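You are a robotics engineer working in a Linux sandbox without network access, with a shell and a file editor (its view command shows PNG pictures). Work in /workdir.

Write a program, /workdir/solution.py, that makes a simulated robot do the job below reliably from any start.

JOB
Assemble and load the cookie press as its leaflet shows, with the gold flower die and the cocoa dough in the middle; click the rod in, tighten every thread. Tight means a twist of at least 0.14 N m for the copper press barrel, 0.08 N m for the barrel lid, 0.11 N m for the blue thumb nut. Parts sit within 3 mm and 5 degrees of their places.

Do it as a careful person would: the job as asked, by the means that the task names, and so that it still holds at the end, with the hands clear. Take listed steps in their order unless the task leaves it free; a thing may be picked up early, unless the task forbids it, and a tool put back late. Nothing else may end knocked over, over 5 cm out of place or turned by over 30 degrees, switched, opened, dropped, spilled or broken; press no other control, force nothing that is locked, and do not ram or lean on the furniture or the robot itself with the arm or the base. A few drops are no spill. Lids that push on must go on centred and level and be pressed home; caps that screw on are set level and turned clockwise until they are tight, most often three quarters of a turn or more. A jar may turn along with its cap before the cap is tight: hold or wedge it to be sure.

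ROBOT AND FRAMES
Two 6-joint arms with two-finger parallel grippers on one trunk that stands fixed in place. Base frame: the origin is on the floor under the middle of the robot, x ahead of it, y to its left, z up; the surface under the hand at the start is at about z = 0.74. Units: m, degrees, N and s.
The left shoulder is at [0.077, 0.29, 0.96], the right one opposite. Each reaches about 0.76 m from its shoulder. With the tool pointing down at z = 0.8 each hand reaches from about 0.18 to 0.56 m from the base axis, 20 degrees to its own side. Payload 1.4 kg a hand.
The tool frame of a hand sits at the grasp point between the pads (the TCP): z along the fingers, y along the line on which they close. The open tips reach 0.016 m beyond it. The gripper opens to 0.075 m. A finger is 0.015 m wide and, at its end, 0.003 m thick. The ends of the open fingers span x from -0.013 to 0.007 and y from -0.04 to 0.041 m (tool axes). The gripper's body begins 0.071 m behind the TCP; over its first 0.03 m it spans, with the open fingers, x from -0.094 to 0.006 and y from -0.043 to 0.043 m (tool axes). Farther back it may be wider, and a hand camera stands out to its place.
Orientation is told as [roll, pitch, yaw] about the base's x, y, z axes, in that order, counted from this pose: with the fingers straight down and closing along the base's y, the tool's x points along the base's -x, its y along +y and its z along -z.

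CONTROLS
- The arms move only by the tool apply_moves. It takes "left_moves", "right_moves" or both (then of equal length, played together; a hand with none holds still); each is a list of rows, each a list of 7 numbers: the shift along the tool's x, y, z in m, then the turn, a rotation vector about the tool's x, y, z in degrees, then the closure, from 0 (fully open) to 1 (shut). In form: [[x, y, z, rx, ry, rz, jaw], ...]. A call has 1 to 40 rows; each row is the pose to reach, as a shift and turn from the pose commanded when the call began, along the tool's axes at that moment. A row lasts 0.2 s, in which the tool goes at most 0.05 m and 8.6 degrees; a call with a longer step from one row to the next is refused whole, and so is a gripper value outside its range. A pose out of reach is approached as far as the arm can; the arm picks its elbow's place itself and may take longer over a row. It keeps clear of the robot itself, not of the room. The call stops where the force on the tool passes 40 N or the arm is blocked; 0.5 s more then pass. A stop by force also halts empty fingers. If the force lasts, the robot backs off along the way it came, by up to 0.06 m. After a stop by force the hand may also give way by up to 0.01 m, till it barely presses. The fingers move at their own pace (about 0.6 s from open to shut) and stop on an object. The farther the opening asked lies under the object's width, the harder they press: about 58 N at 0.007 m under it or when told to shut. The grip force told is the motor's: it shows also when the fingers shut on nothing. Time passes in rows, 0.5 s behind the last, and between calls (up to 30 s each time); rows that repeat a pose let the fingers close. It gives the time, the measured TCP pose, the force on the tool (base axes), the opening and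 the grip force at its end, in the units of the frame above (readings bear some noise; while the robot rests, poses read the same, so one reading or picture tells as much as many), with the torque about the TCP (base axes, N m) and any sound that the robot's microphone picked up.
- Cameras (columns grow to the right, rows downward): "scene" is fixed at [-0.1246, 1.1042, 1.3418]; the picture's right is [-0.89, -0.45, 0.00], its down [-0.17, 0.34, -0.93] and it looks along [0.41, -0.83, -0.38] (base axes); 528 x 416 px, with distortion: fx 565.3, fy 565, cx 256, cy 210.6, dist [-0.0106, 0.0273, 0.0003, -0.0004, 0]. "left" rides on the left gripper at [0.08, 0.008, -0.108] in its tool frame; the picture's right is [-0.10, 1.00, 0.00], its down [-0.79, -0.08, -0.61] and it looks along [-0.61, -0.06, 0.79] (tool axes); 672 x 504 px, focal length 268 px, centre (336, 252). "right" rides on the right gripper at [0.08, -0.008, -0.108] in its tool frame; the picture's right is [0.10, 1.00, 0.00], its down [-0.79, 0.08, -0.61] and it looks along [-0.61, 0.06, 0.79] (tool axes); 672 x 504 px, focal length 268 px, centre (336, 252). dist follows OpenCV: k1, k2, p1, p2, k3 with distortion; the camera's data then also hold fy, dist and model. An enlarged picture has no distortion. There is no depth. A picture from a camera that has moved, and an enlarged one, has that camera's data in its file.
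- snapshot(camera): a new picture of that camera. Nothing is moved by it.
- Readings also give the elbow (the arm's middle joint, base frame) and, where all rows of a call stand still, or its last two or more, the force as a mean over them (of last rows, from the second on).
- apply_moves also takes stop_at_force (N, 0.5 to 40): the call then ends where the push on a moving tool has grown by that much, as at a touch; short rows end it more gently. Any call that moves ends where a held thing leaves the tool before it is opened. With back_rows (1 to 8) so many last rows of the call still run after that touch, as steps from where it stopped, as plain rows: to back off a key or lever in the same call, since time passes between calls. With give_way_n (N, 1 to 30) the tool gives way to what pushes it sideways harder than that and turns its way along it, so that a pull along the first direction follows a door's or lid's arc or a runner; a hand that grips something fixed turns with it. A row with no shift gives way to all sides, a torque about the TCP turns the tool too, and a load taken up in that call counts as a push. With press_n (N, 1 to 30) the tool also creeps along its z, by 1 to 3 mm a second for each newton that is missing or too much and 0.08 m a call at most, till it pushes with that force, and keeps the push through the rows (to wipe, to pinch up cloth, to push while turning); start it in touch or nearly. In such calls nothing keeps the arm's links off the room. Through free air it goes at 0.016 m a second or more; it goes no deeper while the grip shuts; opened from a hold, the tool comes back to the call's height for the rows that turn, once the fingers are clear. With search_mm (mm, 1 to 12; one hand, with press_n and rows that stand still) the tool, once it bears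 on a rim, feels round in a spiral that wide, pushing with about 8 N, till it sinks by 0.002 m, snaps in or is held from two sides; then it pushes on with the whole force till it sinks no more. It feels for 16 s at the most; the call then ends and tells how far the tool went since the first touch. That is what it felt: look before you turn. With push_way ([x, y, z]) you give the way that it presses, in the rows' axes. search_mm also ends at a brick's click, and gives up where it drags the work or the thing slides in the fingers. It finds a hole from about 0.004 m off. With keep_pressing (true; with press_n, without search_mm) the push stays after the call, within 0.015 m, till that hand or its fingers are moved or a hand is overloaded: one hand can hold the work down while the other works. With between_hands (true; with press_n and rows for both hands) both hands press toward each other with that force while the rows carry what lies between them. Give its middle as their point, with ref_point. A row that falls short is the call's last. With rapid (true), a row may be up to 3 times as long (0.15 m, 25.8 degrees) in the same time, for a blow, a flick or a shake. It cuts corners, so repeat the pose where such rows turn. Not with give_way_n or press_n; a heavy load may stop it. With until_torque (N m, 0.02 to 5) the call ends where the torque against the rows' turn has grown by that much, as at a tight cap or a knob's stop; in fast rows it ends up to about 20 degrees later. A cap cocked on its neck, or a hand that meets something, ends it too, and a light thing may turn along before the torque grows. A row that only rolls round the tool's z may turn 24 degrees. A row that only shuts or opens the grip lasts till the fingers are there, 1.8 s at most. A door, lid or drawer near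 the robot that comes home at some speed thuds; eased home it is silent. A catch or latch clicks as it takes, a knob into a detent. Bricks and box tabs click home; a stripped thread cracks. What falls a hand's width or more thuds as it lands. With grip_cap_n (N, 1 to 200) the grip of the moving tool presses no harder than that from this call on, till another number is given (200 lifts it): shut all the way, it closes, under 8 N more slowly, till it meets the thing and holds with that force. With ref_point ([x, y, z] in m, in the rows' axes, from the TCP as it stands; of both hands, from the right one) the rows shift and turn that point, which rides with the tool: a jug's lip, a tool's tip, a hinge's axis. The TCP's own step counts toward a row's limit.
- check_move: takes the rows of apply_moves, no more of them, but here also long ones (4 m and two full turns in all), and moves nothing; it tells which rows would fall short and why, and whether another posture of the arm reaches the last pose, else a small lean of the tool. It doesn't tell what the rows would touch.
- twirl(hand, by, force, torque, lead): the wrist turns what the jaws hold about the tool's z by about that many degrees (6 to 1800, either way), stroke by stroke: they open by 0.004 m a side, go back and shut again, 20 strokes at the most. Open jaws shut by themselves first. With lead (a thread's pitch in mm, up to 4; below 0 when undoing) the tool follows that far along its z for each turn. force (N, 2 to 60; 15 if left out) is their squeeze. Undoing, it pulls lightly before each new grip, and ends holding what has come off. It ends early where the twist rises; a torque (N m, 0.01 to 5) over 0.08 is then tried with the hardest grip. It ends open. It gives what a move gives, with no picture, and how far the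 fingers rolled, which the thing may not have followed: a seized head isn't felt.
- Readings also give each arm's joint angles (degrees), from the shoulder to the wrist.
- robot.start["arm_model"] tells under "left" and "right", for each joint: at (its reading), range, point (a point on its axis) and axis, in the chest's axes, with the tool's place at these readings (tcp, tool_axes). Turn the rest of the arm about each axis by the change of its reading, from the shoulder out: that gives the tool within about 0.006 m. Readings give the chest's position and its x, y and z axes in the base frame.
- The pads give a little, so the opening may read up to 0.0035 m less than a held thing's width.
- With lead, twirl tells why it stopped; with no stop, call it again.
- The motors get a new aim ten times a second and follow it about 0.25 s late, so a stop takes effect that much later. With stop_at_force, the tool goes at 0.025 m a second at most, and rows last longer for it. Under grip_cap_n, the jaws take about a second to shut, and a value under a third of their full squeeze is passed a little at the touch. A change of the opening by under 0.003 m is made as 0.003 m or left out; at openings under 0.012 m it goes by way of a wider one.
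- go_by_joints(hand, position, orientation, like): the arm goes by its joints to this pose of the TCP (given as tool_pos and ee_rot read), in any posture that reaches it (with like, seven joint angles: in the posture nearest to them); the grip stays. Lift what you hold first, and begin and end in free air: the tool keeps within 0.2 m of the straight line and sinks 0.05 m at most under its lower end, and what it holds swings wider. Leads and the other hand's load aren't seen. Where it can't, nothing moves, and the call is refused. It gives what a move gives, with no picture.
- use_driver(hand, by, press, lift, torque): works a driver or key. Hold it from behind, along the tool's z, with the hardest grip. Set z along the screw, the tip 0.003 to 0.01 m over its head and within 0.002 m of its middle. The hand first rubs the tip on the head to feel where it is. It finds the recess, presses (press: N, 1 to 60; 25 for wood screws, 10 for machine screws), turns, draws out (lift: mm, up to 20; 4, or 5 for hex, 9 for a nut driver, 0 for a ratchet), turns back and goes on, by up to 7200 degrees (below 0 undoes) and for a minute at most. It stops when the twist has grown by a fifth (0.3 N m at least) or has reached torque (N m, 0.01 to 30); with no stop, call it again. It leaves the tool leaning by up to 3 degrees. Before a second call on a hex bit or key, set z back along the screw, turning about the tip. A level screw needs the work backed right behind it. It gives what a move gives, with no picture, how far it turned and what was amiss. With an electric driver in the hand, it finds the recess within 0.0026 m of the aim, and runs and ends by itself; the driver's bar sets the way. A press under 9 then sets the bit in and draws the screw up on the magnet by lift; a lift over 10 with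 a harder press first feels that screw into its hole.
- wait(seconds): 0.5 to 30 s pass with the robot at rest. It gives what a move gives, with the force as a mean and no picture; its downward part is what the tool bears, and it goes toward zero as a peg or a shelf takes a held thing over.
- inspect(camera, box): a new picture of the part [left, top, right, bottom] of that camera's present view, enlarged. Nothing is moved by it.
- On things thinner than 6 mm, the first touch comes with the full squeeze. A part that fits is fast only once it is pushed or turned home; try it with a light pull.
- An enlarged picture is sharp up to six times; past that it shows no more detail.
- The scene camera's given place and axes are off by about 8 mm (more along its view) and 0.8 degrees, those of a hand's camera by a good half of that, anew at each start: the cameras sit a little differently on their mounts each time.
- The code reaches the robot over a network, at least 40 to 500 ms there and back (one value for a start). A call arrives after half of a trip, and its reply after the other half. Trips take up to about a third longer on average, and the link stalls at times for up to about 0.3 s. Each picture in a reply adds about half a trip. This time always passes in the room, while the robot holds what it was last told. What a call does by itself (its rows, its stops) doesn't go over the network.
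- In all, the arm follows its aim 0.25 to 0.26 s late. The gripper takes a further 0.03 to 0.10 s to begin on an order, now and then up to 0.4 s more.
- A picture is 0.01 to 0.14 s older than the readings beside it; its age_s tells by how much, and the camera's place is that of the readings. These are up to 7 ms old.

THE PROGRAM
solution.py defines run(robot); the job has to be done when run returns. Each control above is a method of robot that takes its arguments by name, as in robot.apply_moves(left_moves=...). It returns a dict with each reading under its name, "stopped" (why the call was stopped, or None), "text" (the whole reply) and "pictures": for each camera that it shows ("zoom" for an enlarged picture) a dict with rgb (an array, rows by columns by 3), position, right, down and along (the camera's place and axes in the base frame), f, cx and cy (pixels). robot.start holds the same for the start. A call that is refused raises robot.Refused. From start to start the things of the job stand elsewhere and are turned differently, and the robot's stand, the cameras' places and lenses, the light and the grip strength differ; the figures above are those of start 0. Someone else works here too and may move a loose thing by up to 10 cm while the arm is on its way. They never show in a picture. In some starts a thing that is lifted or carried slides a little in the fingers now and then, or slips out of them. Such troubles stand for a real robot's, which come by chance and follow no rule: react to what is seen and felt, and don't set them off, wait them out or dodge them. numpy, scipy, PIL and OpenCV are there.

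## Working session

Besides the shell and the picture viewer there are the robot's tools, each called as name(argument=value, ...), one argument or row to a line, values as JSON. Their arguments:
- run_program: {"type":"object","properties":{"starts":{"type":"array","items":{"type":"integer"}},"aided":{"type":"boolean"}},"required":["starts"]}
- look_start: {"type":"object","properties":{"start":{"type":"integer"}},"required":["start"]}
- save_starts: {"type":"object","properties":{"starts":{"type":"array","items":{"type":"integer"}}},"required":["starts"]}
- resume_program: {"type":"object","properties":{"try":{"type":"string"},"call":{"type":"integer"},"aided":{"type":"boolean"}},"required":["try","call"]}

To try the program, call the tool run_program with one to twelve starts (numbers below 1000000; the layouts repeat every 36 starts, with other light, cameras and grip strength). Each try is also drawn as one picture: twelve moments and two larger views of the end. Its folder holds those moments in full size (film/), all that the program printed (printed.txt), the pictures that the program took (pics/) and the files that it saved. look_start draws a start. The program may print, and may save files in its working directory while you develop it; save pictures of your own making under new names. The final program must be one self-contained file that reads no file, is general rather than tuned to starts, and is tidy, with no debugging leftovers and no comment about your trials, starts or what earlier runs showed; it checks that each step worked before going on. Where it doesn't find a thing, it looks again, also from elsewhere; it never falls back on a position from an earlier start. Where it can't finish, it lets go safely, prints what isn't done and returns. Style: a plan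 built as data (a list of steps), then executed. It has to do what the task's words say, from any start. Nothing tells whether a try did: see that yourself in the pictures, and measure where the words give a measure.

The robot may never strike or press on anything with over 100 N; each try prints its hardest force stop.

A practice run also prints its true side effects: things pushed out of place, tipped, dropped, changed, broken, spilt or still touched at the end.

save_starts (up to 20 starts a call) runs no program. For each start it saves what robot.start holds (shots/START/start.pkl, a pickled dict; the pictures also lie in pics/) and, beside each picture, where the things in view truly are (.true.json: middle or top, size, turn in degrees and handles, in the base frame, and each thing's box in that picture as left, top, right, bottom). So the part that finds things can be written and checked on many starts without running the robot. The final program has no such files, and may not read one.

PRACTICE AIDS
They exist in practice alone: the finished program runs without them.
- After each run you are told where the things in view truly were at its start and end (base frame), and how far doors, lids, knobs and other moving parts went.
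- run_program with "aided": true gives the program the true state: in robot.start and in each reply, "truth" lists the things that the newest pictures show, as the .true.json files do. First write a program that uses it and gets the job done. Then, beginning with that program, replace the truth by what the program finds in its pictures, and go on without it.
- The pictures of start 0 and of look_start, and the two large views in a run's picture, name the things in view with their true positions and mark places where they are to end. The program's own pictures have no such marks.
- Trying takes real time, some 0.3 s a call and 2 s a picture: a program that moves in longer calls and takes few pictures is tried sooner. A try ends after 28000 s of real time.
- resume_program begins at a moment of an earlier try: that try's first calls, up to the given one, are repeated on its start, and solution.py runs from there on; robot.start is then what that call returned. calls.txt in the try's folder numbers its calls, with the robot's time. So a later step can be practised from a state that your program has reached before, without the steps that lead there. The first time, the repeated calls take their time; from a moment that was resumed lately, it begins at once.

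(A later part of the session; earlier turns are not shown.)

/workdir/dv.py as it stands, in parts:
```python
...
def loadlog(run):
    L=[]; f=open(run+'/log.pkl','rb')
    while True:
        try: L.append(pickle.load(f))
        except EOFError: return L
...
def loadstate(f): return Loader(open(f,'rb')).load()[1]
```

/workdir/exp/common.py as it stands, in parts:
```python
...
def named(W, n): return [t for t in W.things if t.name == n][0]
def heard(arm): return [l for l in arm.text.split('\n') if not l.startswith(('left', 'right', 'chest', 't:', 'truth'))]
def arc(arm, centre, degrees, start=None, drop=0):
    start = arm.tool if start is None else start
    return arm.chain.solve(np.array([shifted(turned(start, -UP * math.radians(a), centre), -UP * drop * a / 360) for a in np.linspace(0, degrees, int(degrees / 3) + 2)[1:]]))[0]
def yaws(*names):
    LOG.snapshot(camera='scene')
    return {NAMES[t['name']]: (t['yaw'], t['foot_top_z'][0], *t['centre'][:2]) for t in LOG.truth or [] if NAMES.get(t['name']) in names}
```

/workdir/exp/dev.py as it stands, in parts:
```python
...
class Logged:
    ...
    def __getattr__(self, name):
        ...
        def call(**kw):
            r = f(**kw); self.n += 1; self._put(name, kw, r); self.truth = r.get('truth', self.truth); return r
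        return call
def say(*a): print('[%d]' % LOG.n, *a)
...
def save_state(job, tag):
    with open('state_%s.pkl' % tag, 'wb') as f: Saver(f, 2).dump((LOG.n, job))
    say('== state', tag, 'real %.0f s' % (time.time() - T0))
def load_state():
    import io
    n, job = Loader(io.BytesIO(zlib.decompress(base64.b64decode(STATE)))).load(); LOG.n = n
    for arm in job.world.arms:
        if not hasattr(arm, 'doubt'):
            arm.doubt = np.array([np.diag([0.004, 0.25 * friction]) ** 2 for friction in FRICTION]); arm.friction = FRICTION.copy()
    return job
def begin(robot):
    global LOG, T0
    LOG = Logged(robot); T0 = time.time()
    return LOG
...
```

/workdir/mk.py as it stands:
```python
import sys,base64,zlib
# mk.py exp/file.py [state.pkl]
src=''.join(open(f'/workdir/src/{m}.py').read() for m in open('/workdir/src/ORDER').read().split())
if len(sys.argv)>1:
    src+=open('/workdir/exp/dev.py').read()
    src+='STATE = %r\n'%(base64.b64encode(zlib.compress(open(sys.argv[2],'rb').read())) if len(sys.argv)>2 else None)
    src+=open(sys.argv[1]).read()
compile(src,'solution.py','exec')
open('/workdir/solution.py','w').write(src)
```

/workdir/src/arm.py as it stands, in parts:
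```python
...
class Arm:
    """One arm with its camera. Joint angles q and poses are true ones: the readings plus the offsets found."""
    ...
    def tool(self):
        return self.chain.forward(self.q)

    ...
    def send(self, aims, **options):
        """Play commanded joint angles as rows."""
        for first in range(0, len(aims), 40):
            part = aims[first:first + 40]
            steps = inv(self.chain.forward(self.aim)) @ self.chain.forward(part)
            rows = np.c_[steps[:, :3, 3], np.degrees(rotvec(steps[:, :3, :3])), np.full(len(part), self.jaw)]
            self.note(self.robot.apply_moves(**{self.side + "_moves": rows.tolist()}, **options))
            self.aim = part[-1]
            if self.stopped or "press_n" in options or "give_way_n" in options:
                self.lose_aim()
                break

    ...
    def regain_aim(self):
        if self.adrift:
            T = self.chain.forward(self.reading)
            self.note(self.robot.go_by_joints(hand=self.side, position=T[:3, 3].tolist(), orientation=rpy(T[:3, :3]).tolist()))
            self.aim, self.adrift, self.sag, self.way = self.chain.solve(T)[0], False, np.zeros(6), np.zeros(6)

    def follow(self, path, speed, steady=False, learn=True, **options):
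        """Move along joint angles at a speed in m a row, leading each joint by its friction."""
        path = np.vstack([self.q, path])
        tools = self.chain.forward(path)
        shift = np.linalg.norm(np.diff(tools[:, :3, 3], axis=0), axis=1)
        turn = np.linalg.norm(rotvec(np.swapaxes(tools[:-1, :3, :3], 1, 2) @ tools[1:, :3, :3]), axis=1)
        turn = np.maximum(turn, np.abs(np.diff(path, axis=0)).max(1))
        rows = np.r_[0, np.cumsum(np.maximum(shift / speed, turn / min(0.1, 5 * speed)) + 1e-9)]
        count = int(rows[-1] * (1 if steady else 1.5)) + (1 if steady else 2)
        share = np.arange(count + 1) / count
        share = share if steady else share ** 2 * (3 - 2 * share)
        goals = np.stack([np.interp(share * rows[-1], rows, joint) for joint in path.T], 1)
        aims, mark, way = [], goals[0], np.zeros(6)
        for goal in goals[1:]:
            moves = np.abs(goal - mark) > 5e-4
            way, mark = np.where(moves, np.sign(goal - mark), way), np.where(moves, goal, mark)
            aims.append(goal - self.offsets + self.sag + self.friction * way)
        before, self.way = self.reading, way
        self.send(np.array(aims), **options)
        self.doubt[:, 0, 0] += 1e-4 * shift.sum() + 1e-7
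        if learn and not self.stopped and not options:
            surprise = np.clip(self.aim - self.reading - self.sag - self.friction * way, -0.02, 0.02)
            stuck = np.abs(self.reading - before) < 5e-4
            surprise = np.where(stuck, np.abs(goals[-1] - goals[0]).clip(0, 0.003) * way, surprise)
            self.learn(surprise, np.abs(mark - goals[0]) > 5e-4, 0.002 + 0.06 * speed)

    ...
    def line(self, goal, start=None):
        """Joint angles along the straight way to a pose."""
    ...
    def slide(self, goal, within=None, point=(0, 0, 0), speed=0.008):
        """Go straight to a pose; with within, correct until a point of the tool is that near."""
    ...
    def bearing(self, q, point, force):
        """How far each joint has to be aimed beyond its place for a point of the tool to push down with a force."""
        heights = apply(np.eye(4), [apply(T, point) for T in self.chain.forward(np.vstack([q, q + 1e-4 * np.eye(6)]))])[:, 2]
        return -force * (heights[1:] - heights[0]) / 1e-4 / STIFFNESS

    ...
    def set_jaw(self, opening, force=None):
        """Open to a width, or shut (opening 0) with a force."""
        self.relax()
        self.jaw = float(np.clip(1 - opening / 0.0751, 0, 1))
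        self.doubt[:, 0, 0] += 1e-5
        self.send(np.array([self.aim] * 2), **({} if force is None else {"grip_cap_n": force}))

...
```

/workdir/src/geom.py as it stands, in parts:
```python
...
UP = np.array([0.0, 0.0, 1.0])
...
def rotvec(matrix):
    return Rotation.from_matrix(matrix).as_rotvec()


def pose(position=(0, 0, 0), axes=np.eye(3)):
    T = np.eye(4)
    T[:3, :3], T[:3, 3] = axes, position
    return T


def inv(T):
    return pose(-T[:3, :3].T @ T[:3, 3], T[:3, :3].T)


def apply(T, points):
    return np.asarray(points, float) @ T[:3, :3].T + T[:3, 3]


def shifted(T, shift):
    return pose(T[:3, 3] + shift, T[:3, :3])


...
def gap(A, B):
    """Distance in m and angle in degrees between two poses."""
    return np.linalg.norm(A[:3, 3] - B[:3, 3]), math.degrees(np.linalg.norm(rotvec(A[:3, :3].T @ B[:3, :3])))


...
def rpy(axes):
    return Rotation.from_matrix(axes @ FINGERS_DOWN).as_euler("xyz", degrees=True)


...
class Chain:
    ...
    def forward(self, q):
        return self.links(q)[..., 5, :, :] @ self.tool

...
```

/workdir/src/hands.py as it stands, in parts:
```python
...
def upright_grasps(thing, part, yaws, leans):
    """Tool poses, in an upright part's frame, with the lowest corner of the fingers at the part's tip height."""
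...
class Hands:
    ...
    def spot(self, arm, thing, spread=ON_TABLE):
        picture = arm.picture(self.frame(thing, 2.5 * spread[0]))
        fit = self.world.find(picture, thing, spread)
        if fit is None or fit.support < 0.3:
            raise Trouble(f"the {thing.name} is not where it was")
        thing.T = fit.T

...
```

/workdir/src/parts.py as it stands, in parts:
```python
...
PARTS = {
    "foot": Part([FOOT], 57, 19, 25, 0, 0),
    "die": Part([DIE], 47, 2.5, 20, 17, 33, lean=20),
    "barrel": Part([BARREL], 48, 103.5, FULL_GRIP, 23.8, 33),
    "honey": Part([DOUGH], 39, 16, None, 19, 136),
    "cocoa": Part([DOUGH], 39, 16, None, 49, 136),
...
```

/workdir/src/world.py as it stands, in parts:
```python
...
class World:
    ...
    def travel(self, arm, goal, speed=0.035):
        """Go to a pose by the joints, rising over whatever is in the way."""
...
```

resume_program(
  try="044_start0",
  call=431,
  aided=true,
)

```text
start 0: the program ran to its end; ended at 868 s after 94 calls; force stops 0; side effects: none; picture: runs/045_start0/film.png
truly, at the start (base frame, m): cookie press foot middle [0.433, 0.132, 0.756], turned 97.0 degrees; flower die middle [0.393, 0.33, 0.763], turned -88.0 degrees; honey dough round middle [0.402, -0.089, 0.759], turned -92.0 degrees; cocoa dough round middle [0.342, -0.051, 0.759], turned -92.0 degrees; honey dough round middle [0.34, -0.122, 0.759], turned -92.0 degrees; press piston middle [0.25, 0.153, 0.753], turned 9.0 degrees; press handle middle [0.322, 0.085, 0.746], turned 58.0 degrees; copper press barrel middle [0.524, 0.199, 0.765], turned -90.0 degrees; piston rod middle [0.506, -0.034, 0.795], turned -83.0 degrees; barrel lid middle [0.543, 0.08, 0.751], turned -148.0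 degrees; blue thumb nut middle [0.255, 0.093, 0.748], turned -69.0 degrees; dough plate middle [0.362, -0.088, 0.746], turned -92.0 degrees; star die middle [0.313, 0.327, 0.763], turned -88.0 degrees; rod holder middle [0.506, -0.034, 0.756], turned -83.0 degrees; die holder middle [0.393, 0.33, 0.75], turned -88.0 degrees; ribbon die middle [0.473, 0.334, 0.763], turned -88.0 degrees
truly, at the end (base frame, m): cookie press foot middle [0.346, 0.185, 0.756], turned -32.0 degrees; press piston middle [0.346, 0.185, 0.861], turned -60.0 degrees; press handle middle [0.322, 0.085, 0.746], turned 58.0 degrees; copper press barrel middle [0.346, 0.185, 0.82], turned 126.0 degrees; piston rod middle [0.346, 0.185, 0.906], turned 111.0 degrees; barrel lid middle [0.346, 0.185, 0.876], turned 175.0 degrees; blue thumb nut middle [0.255, 0.093, 0.748], turned -69.0 degrees; star die middle [0.313, 0.327, 0.763], turned -88.0 degrees; die holder middle [0.393, 0.33, 0.75], turned -88.0 degrees; ribbon die middle [0.473, 0.334, 0.763], turned -88.0 degrees; rod holder middle [0.505, -0.036, 0.756], turned -83.0 degrees; dough plate middle [0.361, -0.088, 0.746], turned -92.0 degrees; sugar bee middle [0.495, 0.51, 0.764], turned 0.0 degrees; cookie press leaflet middle [0.75, 0.137, 0.873], turned -85.0 degrees
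[474] stroke [350.42 186.05 867.71] [   0.64   -0.37 -114.34] [-0.2  0.1  9.8] [0.12 0.51 0.07] [] {'foot': (32.0, 0.74, 0.347, 0.192), 'barrel': (-170.0, 0.764, 0.346, 0.192), 'lid': (35.0, 0.866, 0.345, 0.193)}
[480]   find lid sup 0.72 seen 352 shift [ 2.82 -0.03 -0.15] turn [ 0.06  0.5  -0.  ]
[486] width 0.0559 [ 0.23 -0.23  0.35] [-0.01 -0.06  0.02]
[487]   find lid sup 0.68 seen 350 shift [ 0.45 -0.08 -0.21] turn [ 0.2   0.61 -0.  ]
[488] pressed [353.49 187.48 891.27] [0.43 0.02 7.63] [0.08 0.03 0.02] []
[490] stroke [340.6  181.71 866.85] [  -0.73   -1.92 -114.01] [-3.8 -3.2 12.4] [0.05 0.22 0.12] [] {'foot': (-1.0, 0.74, 0.333, 0.185), 'barrel': (157.0, 0.764, 0.333, 0.186), 'lid': (-154.0, 0.865, 0.334, 0.187)}
[496]   find lid sup 0.63 seen 384 shift [-1.24  1.73 -0.26] turn [ 0.1   0.38 -0.  ]
[507] width 0.0559 [0.29 0.37 1.98] [-0.02 -0.08  0.06]
[508]   find lid sup 0.63 seen 385 shift [-0.4  -1.43 -0.32] turn [ 0.1   0.49 -0.  ]
[509] pressed [339.02 182.23 891.19] [1.33 0.84 8.7 ] [0.06 0.07 0.02] []
[511] stroke [339.12 179.68 866.67] [ 0.32  0.96 73.38] [ 2.2 -1.2  1.6] [-0.12 -0.15 -0.08] ['stopped in row 2 (left hand): the torque grew by the amount asked; the commanded pose is now the measured one'] {'foot': (-8.0, 0.74, 0.334, 0.186), 'barrel': (150.0, 0.764, 0.334, 0.186), 'lid': (-160.0, 0.865, 0.334, 0.186)}
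[511] == state lidtight real 292 s
[513] more [-0.04  1.03 71.37] [-0.9  0.   5.2] [0.17 0.23 0.19] [] {'foot': (-10.0, 0.74, 0.334, 0.186), 'barrel': (148.0, 0.764, 0.334, 0.186), 'lid': (-162.0, 0.865, 0.334, 0.186)}
[515] more [ 0.15  1.3  67.58] [-1.6  0.5 10. ] [0.1  0.08 0.38] [] {'foot': (-13.0, 0.74, 0.335, 0.185), 'barrel': (145.0, 0.764, 0.335, 0.185), 'lid': (-166.0, 0.865, 0.335, 0.185)}
[517] more [ 0.14  1.36 63.58] [-2.8  2.4 10.9] [0.11 0.05 0.37] [] {'foot': (-17.0, 0.74, 0.337, 0.185), 'barrel': (141.0, 0.764, 0.337, 0.185), 'lid': (-170.0, 0.865, 0.337, 0.185)}
[519] more [ 0.23  1.1  58.89] [ 0.   3.7 13.3] [-0.13 -0.06  0.29] [] {'foot': (-22.0, 0.74, 0.34, 0.185), 'barrel': (136.0, 0.764, 0.34, 0.185), 'lid': (-175.0, 0.865, 0.34, 0.185)}
[521] more [ 0.23  0.93 54.39] [-2.2  3.6 11.3] [-0.02 -0.16  0.35] [] {'foot': (-26.0, 0.74, 0.342, 0.185), 'barrel': (132.0, 0.764, 0.342, 0.185), 'lid': (-179.0, 0.865, 0.342, 0.185)}
[523] more [ 0.54  0.37 49.3 ] [-1.2  3.5 11.3] [-0.19 -0.12  0.13] [] {'foot': (-31.0, 0.74, 0.346, 0.185), 'barrel': (127.0, 0.764, 0.346, 0.184), 'lid': (176.0, 0.865, 0.346, 0.184)}
```

```bash
cd /workdir && head -22 runs/045_start0/printed.txt | grep -v find
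```

```text
[442] width 0.0555 [-0.46  0.03  0.1 ] [-0.02 -0.06 -0.02]
[444] pressed [353.01 190.53 895.33] [0.54 0.63 7.31] [0.08 0.03 0.04] []
[446] stroke [351.94 187.73 869.96] [   0.55   -0.27 -114.74] [ 0.5 -1.6 11.2] [0.03 0.57 0.05] [] {'foot': (36.0, 0.74, 0.346, 0.194), 'barrel': (-166.0, 0.764, 0.346, 0.194), 'lid': (55.0, 0.87, 0.346, 0.194)}
[456] width 0.0559 [ 1.16 -0.05 -0.27] [-0.02 -0.07 -0.02]
[458] pressed [352.75 190.04 892.94] [1.98 0.15 7.22] [0.2 0.3 0. ] []
[460] stroke [352.08 188.65 868.38] [   0.43    0.43 -114.83] [ 2.  -2.4 10.7] [0.1  0.54 0.06] [] {'foot': (36.0, 0.74, 0.346, 0.194), 'barrel': (-166.0, 0.764, 0.346, 0.194), 'lid': (-135.0, 0.868, 0.346, 0.194)}
[470] width 0.0559 [-0.22  0.24 -0.18] [-0.08 -0.06  0.01]
[472] pressed [352.63 188.7  892.02] [0.99 0.93 6.85] [0.11 0.19 0.02] []
[474] stroke [350.42 186.05 867.71] [   0.64   -0.37 -114.34] [-0.2  0.1  9.8] [0.12 0.51 0.07] [] {'foot': (32.0, 0.74, 0.347, 0.192), 'barrel': (-170.0, 0.764, 0.346, 0.192), 'lid': (35.0, 0.866, 0.345, 0.193)}
[486] width 0.0559 [ 0.23 -0.23  0.35] [-0.01 -0.06  0.02]
[488] pressed [353.49 187.48 891.27] [0.43 0.02 7.63] [0.08 0.03 0.02] []
[490] stroke [340.6  181.71 866.85] [  -0.73   -1.92 -114.01] [-3.8 -3.2 12.4] [0.05 0.22 0.12] [] {'foot': (-1.0, 0.74, 0.333, 0.185), 'barrel': (157.0, 0.764, 0.333, 0.186), 'lid': (-154.0, 0.865, 0.334, 0.187)}
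[507] width 0.0559 [0.29 0.37 1.98] [-0.02 -0.08  0.06]
```

```bash
cd /workdir
python3 - <<'E'
import re
s=open('src/arm.py').read()
s=s.replace('''    def follow(self, path, speed, steady=False, learn=True, **options):
        """Move along joint angles at a speed in m a row, leading each joint by its friction."""''','''    def follow(self, path, speed, steady=False, learn=True, push=0.0, **options):
        """Move along joint angles at a speed in m a row, leading each joint by its friction and by a downward push in N."""''')
s=s.replace('''            aims.append(goal - self.offsets + self.sag + self.friction * way)
''','''            aims.append(goal - self.offsets + self.sag + self.friction * way + (self.bearing(goal, (0, 0, 0), push) if push else 0))
''')
s=s.replace("if learn and not self.stopped and not options:","if learn and not (self.stopped or options or push):")
s=s.replace("turn / min(0.1, 5 * speed)","turn / min(0.14 if steady else 0.1, 5 * speed)")
open('src/arm.py','w').write(s)
s=open('exp/dev.py').read()
s=s.replace("r = f(**kw); self.n += 1;","t0 = time.time(); r = f(**kw); r['real'] = time.time() - t0; self.n += 1;")
open('exp/dev.py','w').write(s)
E
cat exp/common.py > exp/m23.py && cat >> exp/m23.py <<'E'
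def run(robot):
    robot = begin(robot); H = load_state(); W = H.world; arm = W.left
    press, rod, b = named(W, 'foot'), named(W, 'rod'), named(W, 'lid'); part = PARTS['lid']; part.tip = 0.007
    b.T = pose(apply(press.T, [0, 0, 0.131])); way = b.T[:3, 3] - arm.base; az = math.degrees(math.atan2(way[1], way[0]))
    G = upright_grasps(b, part, [az + 108], (0,))[0]
    arm.set_jaw(0.072); W.travel(arm, shifted(b.T @ G, 0.014 * UP)); say(np.degrees(arm.q))
    H.spot(arm, b, np.array([.004, .004, .002, .01, .01, .01])); b.T = pose(b.T[:3, 3])
    for k in range(6):
        arm.slide(b.T @ G, within=0.0012, point=(0, 0, 0.012)); arm.set_jaw(0, 40); say('width', arm.width, arm.force, arm.torque)
        if k == 0: H.spot(arm, b, np.array([.002, .002, .002, .01, .01, .01])); b.T = pose(b.T[:3, 3])
        c = b.T[:3, 3]; grip = inv(arm.tool) @ b.T
        path = arc(arm, c, 216, drop=0.003)
        arm.follow([arm.q] , 0.02, steady=True, push=12); say('pressed', arm.tool[:3, 3] * 1000, arm.force, arm.torque, heard(arm))
        arm.follow(path, 0.03, steady=True, push=12, until_torque=0.15)
        now = arm.tool @ grip
        say('stroke', now[:3, 3] * 1000, rpy(arm.tool[:3, :3]), arm.force, arm.torque, heard(arm), yaws('foot', 'lid', 'barrel'))
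        if arm.stopped: break
        arm.send(np.array([arm.reading + arm.sag])); arm.way = np.zeros(6); arm.set_jaw(0.072); b.T = shifted(b.T, -0.0018 * UP)
        arm.follow(arc(arm, c, 216, start=b.T @ G)[::-1], 0.03, steady=True)
    c = now[:3, 3]
    for k in range(3):
        arm.follow(arc(arm, c, 2 + k), 0.005, steady=True, push=12)
        say('more', rpy(arm.tool[:3, :3]), arm.force, arm.torque, heard(arm), yaws('foot', 'lid', 'barrel'))
    arm.send(np.array([arm.reading + arm.sag])); arm.way = np.zeros(6); arm.set_jaw(0.072); arm.slide(shifted(arm.tool, 0.1 * UP), speed=0.02); arm.regain_aim()
    say(yaws('foot', 'lid', 'barrel', 'rod'))
    save_state(H, 'lidtight')
E
python3 mk.py exp/m23.py runs/044_start0/state_lidon.pkl
```

```text
(no output)
```

resume_program(
  try="044_start0",
  call=431,
  aided=true,
)

```text
start 0: the program ran to its end; ended at 769 s after 43 calls; force stops 0; side effects: none; picture: runs/046_start0/film.png
truly, at the start (base frame, m): cookie press foot middle [0.433, 0.132, 0.756], turned 97.0 degrees; flower die middle [0.393, 0.33, 0.763], turned -88.0 degrees; honey dough round middle [0.402, -0.089, 0.759], turned -92.0 degrees; cocoa dough round middle [0.342, -0.051, 0.759], turned -92.0 degrees; honey dough round middle [0.34, -0.122, 0.759], turned -92.0 degrees; press piston middle [0.25, 0.153, 0.753], turned 9.0 degrees; press handle middle [0.322, 0.085, 0.746], turned 58.0 degrees; copper press barrel middle [0.524, 0.199, 0.765], turned -90.0 degrees; piston rod middle [0.506, -0.034, 0.795], turned -83.0 degrees; barrel lid middle [0.543, 0.08, 0.751], turned -148.0 degrees; blue thumb nut middle [0.255, 0.093, 0.748], turned -69.0 degrees; dough plate middle [0.362, -0.088, 0.746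], turned -92.0 degrees; star die middle [0.313, 0.327, 0.763], turned -88.0 degrees; rod holder middle [0.506, -0.034, 0.756], turned -83.0 degrees; die holder middle [0.393, 0.33, 0.75], turned -88.0 degrees; ribbon die middle [0.473, 0.334, 0.763], turned -88.0 degrees
truly, at the end (base frame, m): cookie press foot middle [0.345, 0.196, 0.756], turned 40.0 degrees; press piston middle [0.345, 0.196, 0.861], turned 8.0 degrees; press handle middle [0.322, 0.085, 0.746], turned 58.0 degrees; copper press barrel middle [0.345, 0.196, 0.82], turned -162.0 degrees; piston rod middle [0.345, 0.196, 0.906], turned -178.0 degrees; barrel lid middle [0.345, 0.196, 0.877], turned -32.0 degrees; blue thumb nut middle [0.255, 0.093, 0.748], turned -69.0 degrees; star die middle [0.313, 0.327, 0.763], turned -88.0 degrees; die holder middle [0.393, 0.33, 0.75], turned -88.0 degrees; ribbon die middle [0.473, 0.334, 0.763], turned -88.0 degrees; rod holder middle [0.505, -0.036, 0.756], turned -83.0 degrees; dough plate middle [0.361, -0.088, 0.746], turned -92.0 degrees; sugar bee middle [0.495, 0.51, 0.764], turned 0.0 degrees; cookie press leaflet middle [0.75, 0.137, 0.873], turned -85.0 degrees; sugar flower middle [0.495, 0.555, 0.762], turned 0.0 degrees
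[434] [ 12.59   9.   111.5   59.91  90.01  99.78]
[435]   find lid sup 0.71 seen 349 shift [ 0.57 -0.09 -0.72] turn [-0.14  0.52 -0.  ]
[440] width 0.0559 [ 1.03 -0.29  0.22] [0.03 0.11 0.  ]
[441]   find lid sup 0.69 seen 343 shift [ 0.7  -0.27  0.25] turn [-0.21  0.48 -0.  ]
[442] pressed [352.25 191.89 893.27] [ 2.3 -0.7 14.2] [0.05 0.41 0.02] []
[444] stroke [349.51 187.99 870.41] [  -0.26    0.21 -129.01] [1.2 0.1 9.7] [0.08 0.29 0.07] [] {'foot': (36.0, 0.74, 0.346, 0.194), 'barrel': (-166.0, 0.764, 0.345, 0.194), 'lid': (28.0, 0.869, 0.345, 0.195)}
[450] width 0.0559 [-0.14 -0.3  -0.16] [ 0.05 -0.03 -0.04]
[451] pressed [351.74 190.58 893.4 ] [-0.4 -0.9 10.8] [-0.04 -0.01  0.03] []
[453] stroke [349.66 189.52 868.29] [  -0.42   -0.8  -128.11] [ 2.4 -2.2 13. ] [0.15 0.33 0.  ] [] {'foot': (36.0, 0.74, 0.346, 0.194), 'barrel': (-166.0, 0.764, 0.346, 0.195), 'lid': (173.0, 0.868, 0.345, 0.195)}
[460] width 0.0559 [-1.46  0.24 -0.28] [-0.03 -0.08 -0.01]
[461] pressed [351.92 192.28 890.45] [-2.1  0.1  9.7] [-0.08 -0.01  0.01] []
[463] stroke [349.18 190.26 867.83] [  -0.11   -0.7  -111.52] [-2.   2.4 -0.8] [ 0.    0.01 -0.09] ['stopped in row 27 (left hand): the torque grew by the amount asked; the commanded pose is now the measured one'] {'foot': (40.0, 0.74, 0.345, 0.196), 'barrel': (-162.0, 0.764, 0.345, 0.196), 'lid': (-27.0, 0.866, 0.345, 0.196)}
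[465] more [  -0.26   -1.01 -112.72] [ 1.2  0.8 10.1] [-0.01 -0.06  0.09] [] {'foot': (40.0, 0.74, 0.345, 0.196), 'barrel': (-162.0, 0.764, 0.345, 0.196), 'lid': (-28.0, 0.866, 0.345, 0.196)}
[467] more [  -0.51   -1.01 -114.61] [-2.1  0.7 11.7] [-0.15 -0.37  0.08] [] {'foot': (40.0, 0.74, 0.345, 0.196), 'barrel': (-162.0, 0.764, 0.345, 0.196), 'lid': (-30.0, 0.866, 0.345, 0.196)}
[469] more [  -0.63   -1.   -117.41] [-0.3  0.9 12.5] [-0.16 -0.36  0.03] [] {'foot': (40.0, 0.74, 0.345, 0.197), 'barrel': (-162.0, 0.764, 0.345, 0.196), 'lid': (-32.0, 0.866, 0.346, 0.196)}
[474] {'foot': (40.0, 0.74, 0.345, 0.196), 'barrel': (-162.0, 0.764, 0.345, 0.196), 'rod': (-178.0, 0.859, 0.345, 0.196), 'lid': (-32.0, 0.866, 0.345, 0.196)}
[474] == state lidtight real 152 s
```

```bash
cd /workdir && sed -i 's/push=12/push=22/g; s/until_torque=0.15/until_torque=0.25/; s/for k in range(3):/for k in range(5):/; s/arc(arm, c, 2 + k)/arc(arm, c, 3 + k)/' exp/m23.py && python3 mk.py exp/m23.py runs/044_start0/state_lidon.pkl && python3 - <<'E'
from dv import *
L=loadlog('runs/046_start0'); t=None
for n,name,kw,r in L:
    if name not in('note',) :
        if t is not None: print(n,name,len(kw.get('left_moves',[])),'sim %.1f real %.1f'%(r.get('t',t)-t,r.get('real',0)),end=' | ')
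        t=r.get('t',t)
E
grep -h "true barrel" runs/018_start0/printed.txt runs/020_start0/printed.txt; grep -h "true foot" runs/020_start0/printed.txt
```

```text
432 apply_moves 1 sim 0.9 real 0.6 | 433 apply_moves 2 sim 1.1 real 0.7 | 434 apply_moves 27 sim 6.0 real 3.7 | 435 inspect 0 sim 0.0 real 0.6 | 436 apply_moves 4 sim 1.8 real 0.9 | 437 apply_moves 1 sim 0.9 real 0.5 | 438 apply_moves 1 sim 0.9 real 0.6 | 439 apply_moves 1 sim 0.9 real 0.5 | 440 apply_moves 2 sim 1.6 real 2.5 | 441 inspect 0 sim 0.0 real 0.7 | 442 apply_moves 1 sim 1.2 real 2.4 | 443 apply_moves 27 sim 7.3 real 18.8 | 444 snapshot 0 sim 0.0 real 0.8 | 445 apply_moves 1 sim 1.1 real 2.5 | 446 apply_moves 2 sim 1.2 real 1.7 | 447 apply_moves 27 sim 6.1 real 3.1 | 448 apply_moves 4 sim 1.5 real 0.8 | 449 apply_moves 1 sim 0.8 real 0.5 | 450 apply_moves 2 sim 1.7 real 2.4 | 451 apply_moves 1 sim 0.8 real 2.1 | 452 apply_moves 27 sim 7.7 real 20.3 | 453 snapshot 0 sim 0.0 real 0.9 | 454 apply_moves 1 sim 1.1 real 2.6 | 455 apply_moves 2 sim 1.2 real 1.9 | 456 apply_moves 27 sim 6.1 real 10.3 | 457 apply_moves 4 sim 1.4 real 2.4 | 458 apply_moves 1 sim 0.9 real 0.6 | 459 apply_moves 1 sim 0.9 real 0.6 | 460 apply_moves 2 sim 2.1 real 4.4 | 461 apply_moves 1 sim 0.9 real 2.2 | 462 apply_moves 27 sim 10.4 real 35.8 | 463 snapshot 0 sim 0.0 real 1.0 | 464 apply_moves 2 sim 1.3 real 3.1 | 465 snapshot 0 sim 0.0 real 0.9 | 466 apply_moves 3 sim 1.4 real 3.5 | 467 snapshot 0 sim 0.0 real 1.0 | 468 apply_moves 3 sim 1.5 real 3.6 | 469 snapshot 0 sim 0.0 real 0.9 | 470 apply_moves 1 sim 1.1 real 2.5 | 471 apply_moves 2 sim 1.2 real 2.9 | 472 apply_moves 9 sim 2.5 real 2.6 | 473 go_by_joints 0 sim 0.9 real 0.5 | 474 snapshot 0 sim 0.0 real 0.6 | [113]    true barrel [0.344, 0.197, 0.831] yaw -110.0 tilt 1 [0.775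, 0.887]
[118]    true barrel [0.347, 0.199, 0.826] yaw -110.0 tilt 0 [0.77, 0.882]
[121]    true barrel [0.347, 0.199, 0.826] yaw -110.0 tilt 0 [0.77, 0.882]
[138]    true barrel [0.346, 0.199, 0.825] yaw 58.0 tilt 1 [0.769, 0.881]
[150]    true barrel [0.346, 0.198, 0.823] yaw -133.0 tilt 1 [0.767, 0.88]
[166]    true barrel [0.348, 0.197, 0.821] yaw 38.0 tilt 0 [0.765, 0.877]
[181]    true barrel [0.352, 0.206, 0.82] yaw -141.0 tilt 0 [0.764, 0.876]
[194]    true barrel [0.347, 0.194, 0.82] yaw -165.0 tilt 0 [0.764, 0.876]
[138]    true foot [0.347, 0.199, 0.757] yaw 98.0 tilt 0 [0.74, 0.774]
[150]    true foot [0.347, 0.198, 0.757] yaw 97.0 tilt 1 [0.74, 0.774]
[166]    true foot [0.348, 0.197, 0.756] yaw 97.0 tilt 0 [0.74, 0.773]
[181]    true foot [0.352, 0.206, 0.756] yaw 61.0 tilt 0 [0.74, 0.773]
[194]    true foot [0.347, 0.194, 0.757] yaw 37.0 tilt 0 [0.74, 0.773]
```

resume_program(
  try="044_start0",
  call=431,
  aided=true,
)

```text
start 0: the program crashed; ended at 704 s after 10 calls; force stops 0; side effects: cp lid is still touched; picture: runs/047_start0/film.png
truly, at the start (base frame, m): cookie press foot middle [0.433, 0.132, 0.756], turned 97.0 degrees; flower die middle [0.393, 0.33, 0.763], turned -88.0 degrees; honey dough round middle [0.402, -0.089, 0.759], turned -92.0 degrees; cocoa dough round middle [0.342, -0.051, 0.759], turned -92.0 degrees; honey dough round middle [0.34, -0.122, 0.759], turned -92.0 degrees; press piston middle [0.25, 0.153, 0.753], turned 9.0 degrees; press handle middle [0.322, 0.085, 0.746], turned 58.0 degrees; copper press barrel middle [0.524, 0.199, 0.765], turned -90.0 degrees; piston rod middle [0.506, -0.034, 0.795], turned -83.0 degrees; barrel lid middle [0.543, 0.08, 0.751], turned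 -148.0 degrees; blue thumb nut middle [0.255, 0.093, 0.748], turned -69.0 degrees; dough plate middle [0.362, -0.088, 0.746], turned -92.0 degrees; star die middle [0.313, 0.327, 0.763], turned -88.0 degrees; rod holder middle [0.506, -0.034, 0.756], turned -83.0 degrees; die holder middle [0.393, 0.33, 0.75], turned -88.0 degrees; ribbon die middle [0.473, 0.334, 0.763], turned -88.0 degrees
truly, at the end (base frame, m): cookie press foot middle [0.346, 0.194, 0.756], turned 37.0 degrees; press handle middle [0.322, 0.085, 0.746], turned 58.0 degrees; copper press barrel middle [0.346, 0.194, 0.82], turned -165.0 degrees; piston rod middle [0.346, 0.194, 0.906], turned -66.0 degrees; barrel lid middle [0.346, 0.194, 0.882], turned -116.0 degrees; blue thumb nut middle [0.255, 0.093, 0.748], turned -69.0 degrees; star die middle [0.313, 0.327, 0.763], turned -88.0 degrees; die holder middle [0.393, 0.33, 0.75], turned -88.0 degrees; ribbon die middle [0.473, 0.334, 0.763], turned -88.0 degrees; rod holder middle [0.505, -0.036, 0.756], turned -83.0 degrees; dough plate middle [0.361, -0.088, 0.746], turned -92.0 degrees; sugar bee middle [0.495, 0.51, 0.764], turned 0.0 degrees; cookie press leaflet middle [0.75, 0.137, 0.873], turned -85.0 degrees; sugar flower middle [0.495, 0.555, 0.762], turned 0.0 degrees; sugar bee middle [0.495, 0.6, 0.764], turned 0.0 degrees
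[434] [ 12.53   9.   111.4   60.1   89.99  99.72]
[435]   find lid sup 0.72 seen 350 shift [ 0.45 -0.15 -0.72] turn [-0.1   0.51 -0.  ]
[439] width 0.0559 [ 1.03 -0.36  0.04] [ 0.04 -0.02 -0.01]
[440]   find lid sup 0.69 seen 346 shift [ 0.62 -0.19  0.04] turn [-0.18  0.58 -0.  ]
Traceback (most recent call last):
  File "solution.py", line 1151, in run
    arm.follow([arm.q] , 0.02, steady=True, push=22); say('pressed', arm.tool[:3, 3] * 1000, arm.force, arm.torque, heard(arm))
    ~~~~~~~~~~^^^^^^^^^^^^^^^^^^^^^^^^^^^^^^^^^^^^^^
  File "solution.py", line 566, in follow
    self.send(np.array(aims), **options)
    ~~~~~~~~~^^^^^^^^^^^^^^^^^^^^^^^^^^^
  File "solution.py", line 1117, in send
    _send(self, aims, **options)
    ~~~~~^^^^^^^^^^^^^^^^^^^^^^^
  File "solution.py", line 532, in send
    self.note(self.robot.apply_moves(**{self.side + "_moves": rows.tolist()}, **options))
              ~~~~~~~~~~~~~~~~~~~~~~^^^^^^^^^^^^^^^^^^^^^^^^^^^^^^^^^^^^^^^^^^^^^^^^^^^^
  File "solution.py", line 1044, in call
    t0 = time.time(); r = f(**kw); r['real'] = time.time() - t0; self.n += 1; self._put(name, kw, r); self.truth = r.get('truth', self.truth); return r
                          ~^^^^^^
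Refused: row 1 steps farther than a row can; nothing moved
```

```bash
cd /workdir && python3 - <<'E'
s=open('src/arm.py').read()
s=s.replace('''        """Play commanded joint angles as rows."""
''','''        """Play commanded joint angles as rows."""
        tools = self.chain.forward(np.vstack([self.aim, aims]))
        counts = [int(max(np.divide(gap(a, b), (0.048, 8.4)))) + 1 for a, b in zip(tools, tools[1:])]
        aims = np.vstack([np.linspace(a, b, n + 1)[1:] for a, b, n in zip(np.vstack([self.aim, aims]), aims, counts)])
''')
open('src/arm.py','w').write(s)
E
python3 mk.py exp/m23.py runs/044_start0/state_lidon.pkl
```

```text
(no output)
```

resume_program(
  try="044_start0",
  call=431,
  aided=true,
)

```text
start 0: the program ran to its end; ended at 858 s after 90 calls; force stops 0; side effects: cp star on the floor; picture: runs/048_start0/film.png
truly, at the start (base frame, m): cookie press foot middle [0.433, 0.132, 0.756], turned 97.0 degrees; flower die middle [0.393, 0.33, 0.763], turned -88.0 degrees; honey dough round middle [0.402, -0.089, 0.759], turned -92.0 degrees; cocoa dough round middle [0.342, -0.051, 0.759], turned -92.0 degrees; honey dough round middle [0.34, -0.122, 0.759], turned -92.0 degrees; press piston middle [0.25, 0.153, 0.753], turned 9.0 degrees; press handle middle [0.322, 0.085, 0.746], turned 58.0 degrees; copper press barrel middle [0.524, 0.199, 0.765], turned -90.0 degrees; piston rod middle [0.506, -0.034, 0.795], turned -83.0 degrees; barrel lid middle [0.543, 0.08, 0.751], turned -148.0 degrees; blue thumb nut middle [0.255, 0.093, 0.748], turned -69.0 degrees; dough plate middle [0.362, -0.088, 0.746], turned -92.0 degrees; star die middle [0.313, 0.327, 0.763], turned -88.0 degrees; rod holder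 middle [0.506, -0.034, 0.756], turned -83.0 degrees; die holder middle [0.393, 0.33, 0.75], turned -88.0 degrees; ribbon die middle [0.473, 0.334, 0.763], turned -88.0 degrees
truly, at the end (base frame, m): cookie press foot middle [0.361, 0.237, 0.777], turned 76.0 degrees; press handle middle [0.302, 0.068, 0.746], turned 81.0 degrees; copper press barrel middle [0.301, 0.257, 0.773], turned -98.0 degrees; piston rod middle [0.217, 0.284, 0.764], turned 57.0 degrees; barrel lid middle [0.248, 0.274, 0.768], turned -107.0 degrees; blue thumb nut middle [0.255, 0.093, 0.748], turned -69.0 degrees; die holder middle [0.395, 0.333, 0.75], turned -89.0 degrees; ribbon die middle [0.474, 0.334, 0.763], turned -88.0 degrees; sugar bee middle [0.495, 0.51, 0.764], turned 0.0 degrees; rod holder middle [0.505, -0.036, 0.756], turned -83.0 degrees; dough plate middle [0.361, -0.088, 0.746], turned -92.0 degrees; sugar flower middle [0.495, 0.555, 0.762], turned 0.0 degrees; sugar bee middle [0.495, 0.6, 0.764], turned 0.0 degrees; cookie press leaflet middle [0.75, 0.137, 0.873], turned -85.0 degrees
95)}
[459] width 0.0559 [-0.51  0.35  1.19] [-0.06 -0.06 -0.03]
[460] pressed [351.39 190.26 889.63] [ 0.   1.6 20.9] [-0.09 -0.08 -0.06] []
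[462] stroke [347.62 188.52 864.54] [  -0.22   -0.99 -127.82] [ 1.2 -0.5 21.5] [0.17 0.27 0.06] [] {'foot': (35.0, 0.74, 0.346, 0.194), 'barrel': (-167.0, 0.764, 0.346, 0.194), 'lid': (-44.0, 0.866, 0.346, 0.194)}
[470] width 0.0559 [-0.1   0.36  1.33] [-0.04 -0.17 -0.04]
[471] pressed [354.8  189.19 890.21] [-1.8  0.8 21.7] [-0.26 -0.58 -0.02] []
[473] stroke [342.55 156.63 866.7 ] [   1.85   -8.53 -128.05] [-1.9 -4.2 26.5] [-0.21  0.43  0.12] [] {'foot': (-106.0, 0.737, 0.341, 0.142), 'barrel': (52.0, 0.764, 0.339, 0.154), 'lid': (102.0, 0.864, 0.338, 0.165)}
[487] width 0.0 [ 0.06 -0.39  1.56] [-0.03  0.02 -0.02]
[488] pressed [302.67 230.62 841.18] [0.8 0.2 0.1] [-0.04  0.03 -0.03] []
[490] stroke [283.88 220.07 819.46] [ -12.88   -7.43 -125.16] [ 2.3 -1.6 -0.7] [0.06 0.01 0.03] [] {'foot': (76.0, 0.72, 0.36, 0.237), 'barrel': (-98.0, 0.734, 0.3, 0.257), 'lid': (-107.0, 0.732, 0.247, 0.274)}
[501] width 0.0 [-0.57 -0.08  0.29] [ 0.05 -0.03  0.06]
[502] pressed [325.69 215.42 850.35] [0.7 0.1 1.6] [-0.06 -0.04  0.  ] []
[504] stroke [310.82 191.22 821.37] [  -8.13   -7.27 -127.02] [ 0.6 -0.6 -0.3] [-0.02 -0.03  0.06] [] {'foot': (76.0, 0.72, 0.36, 0.237), 'barrel': (-98.0, 0.734, 0.3, 0.257), 'lid': (-107.0, 0.732, 0.247, 0.274)}
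[509] more [ 8.55 -6.53 80.78] [0.4 0.2 0.9] [0.01 0.   0.07] [] {'foot': (76.0, 0.72, 0.36, 0.237), 'barrel': (-98.0, 0.734, 0.3, 0.257), 'lid': (-107.0, 0.732, 0.247, 0.274)}
[511] more [10.03 -8.91 77.14] [-3.3  1.7  9.9] [-0.04 -0.38  0.02] [] {'foot': (76.0, 0.72, 0.36, 0.237), 'barrel': (-98.0, 0.734, 0.3, 0.257), 'lid': (-107.0, 0.732, 0.247, 0.274)}
[513] more [10.84 -9.51 72.57] [-4.8  1.5 24.4] [-0.06 -0.84  0.05] [] {'foot': (76.0, 0.72, 0.361, 0.237), 'barrel': (-98.0, 0.734, 0.3, 0.257), 'lid': (-107.0, 0.732, 0.247, 0.274)}
[515] more [ 12.2  -10.02  66.62] [-4.2  1.6 24.7] [-0.13 -0.85  0.08] [] {'foot': (76.0, 0.72, 0.361, 0.237), 'barrel': (-98.0, 0.734, 0.3, 0.257), 'lid': (-107.0, 0.732, 0.247, 0.274)}
[517] more [13.62 -9.75 59.57] [-3.1 -0.4 25.1] [-0.15 -0.82  0.  ] [] {'foot': (77.0, 0.72, 0.36, 0.235), 'barrel': (-96.0, 0.735, 0.3, 0.255), 'lid': (-107.0, 0.731, 0.247, 0.273)}
[521] {'foot': (76.0, 0.72, 0.361, 0.237), 'barrel': (-98.0, 0.734, 0.301, 0.257), 'rod': (57.0, 0.752, 0.217, 0.284), 'lid': (-107.0, 0.732, 0.248, 0.274)}
[521] == state lidtight real 323 s
```

```bash
cd /workdir
cat > t21.py <<'E'
from dv import *
rows=[]
for run in ('046','048','044','042'):
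    L=loadlog('runs/%s_start0'%run)
    class R: start=L[0][3]
    try: a=Arm(R,'left')
    except Exception as e:
        a=loadstate('runs/044_start0/state_lidon.pkl').world.left
    for n,name,tag,d in L:
        if name=='note' and tag=='send' and not d['adrift'] and not d['options'].get('until_torque') and 'press_n' not in d['options']:
            q=d['q1']; T=a.chain.forward(np.vstack([q,q+1e-5*np.eye(6)]))
            J=np.array([np.r_[(t[:3,3]-T[0][:3,3]),rotvec(t[:3,:3]@T[0][:3,:3].T)]/1e-5 for t in T[1:]])
            rows.append((d['aims'][-1]-q, -J@np.r_[d['force'],d['torque']]))
e=np.array([r[0] for r in rows]); t=np.array([r[1] for r in rows]); print(len(e))
for j in range(6):
    k,b=np.polyfit(e[:,j],t[:,j],1); print(j,'K %.1f b %.3f resid %.3f range deg %.1f'%(k,b,np.std(t[:,j]-k*e[:,j]-b),np.degrees(np.ptp(e[:,j]))))
E
python3 t21.py
```

```text
163
0 K 13.6 b -0.031 resid 0.190 range deg 0.8
1 K 61.2 b 0.173 resid 0.622 range deg 6.1
2 K 71.5 b 0.004 resid 0.572 range deg 5.1
3 K 8.1 b 0.018 resid 0.378 range deg 12.3
4 K 7.8 b 0.005 resid 0.102 range deg 6.2
5 K 1.6 b 0.003 resid 0.058 range deg 1.5
```

```bash
cd /workdir && cat >> t21.py <<'E'
img=np.full((600,1200,3),255,np.uint8)
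for j in range(6):
    ox,oy=(j%3)*400+200,(j//3)*300+150; sx=190/np.abs(e[:,j]).max(); sy=140/np.abs(t[:,j]).max()
    cv2.line(img,(ox-190,oy),(ox+190,oy),(200,200,200)); cv2.line(img,(ox,oy-140),(ox,oy+140),(200,200,200))
    for a_,b_ in zip(e[:,j],t[:,j]): cv2.circle(img,(int(ox+a_*sx),int(oy-b_*sy)),2,(0,0,200),-1)
    cv2.putText(img,'j%d %.1fdeg %.2fNm'%(j+1,np.degrees(np.abs(e[:,j]).max()),np.abs(t[:,j]).max()),(ox-190,oy-130),0,0.5,(0,0,0))
Image.fromarray(img).save('v/a.png')
E
python3 t21.py >/dev/null
```

```text
(no output)
```

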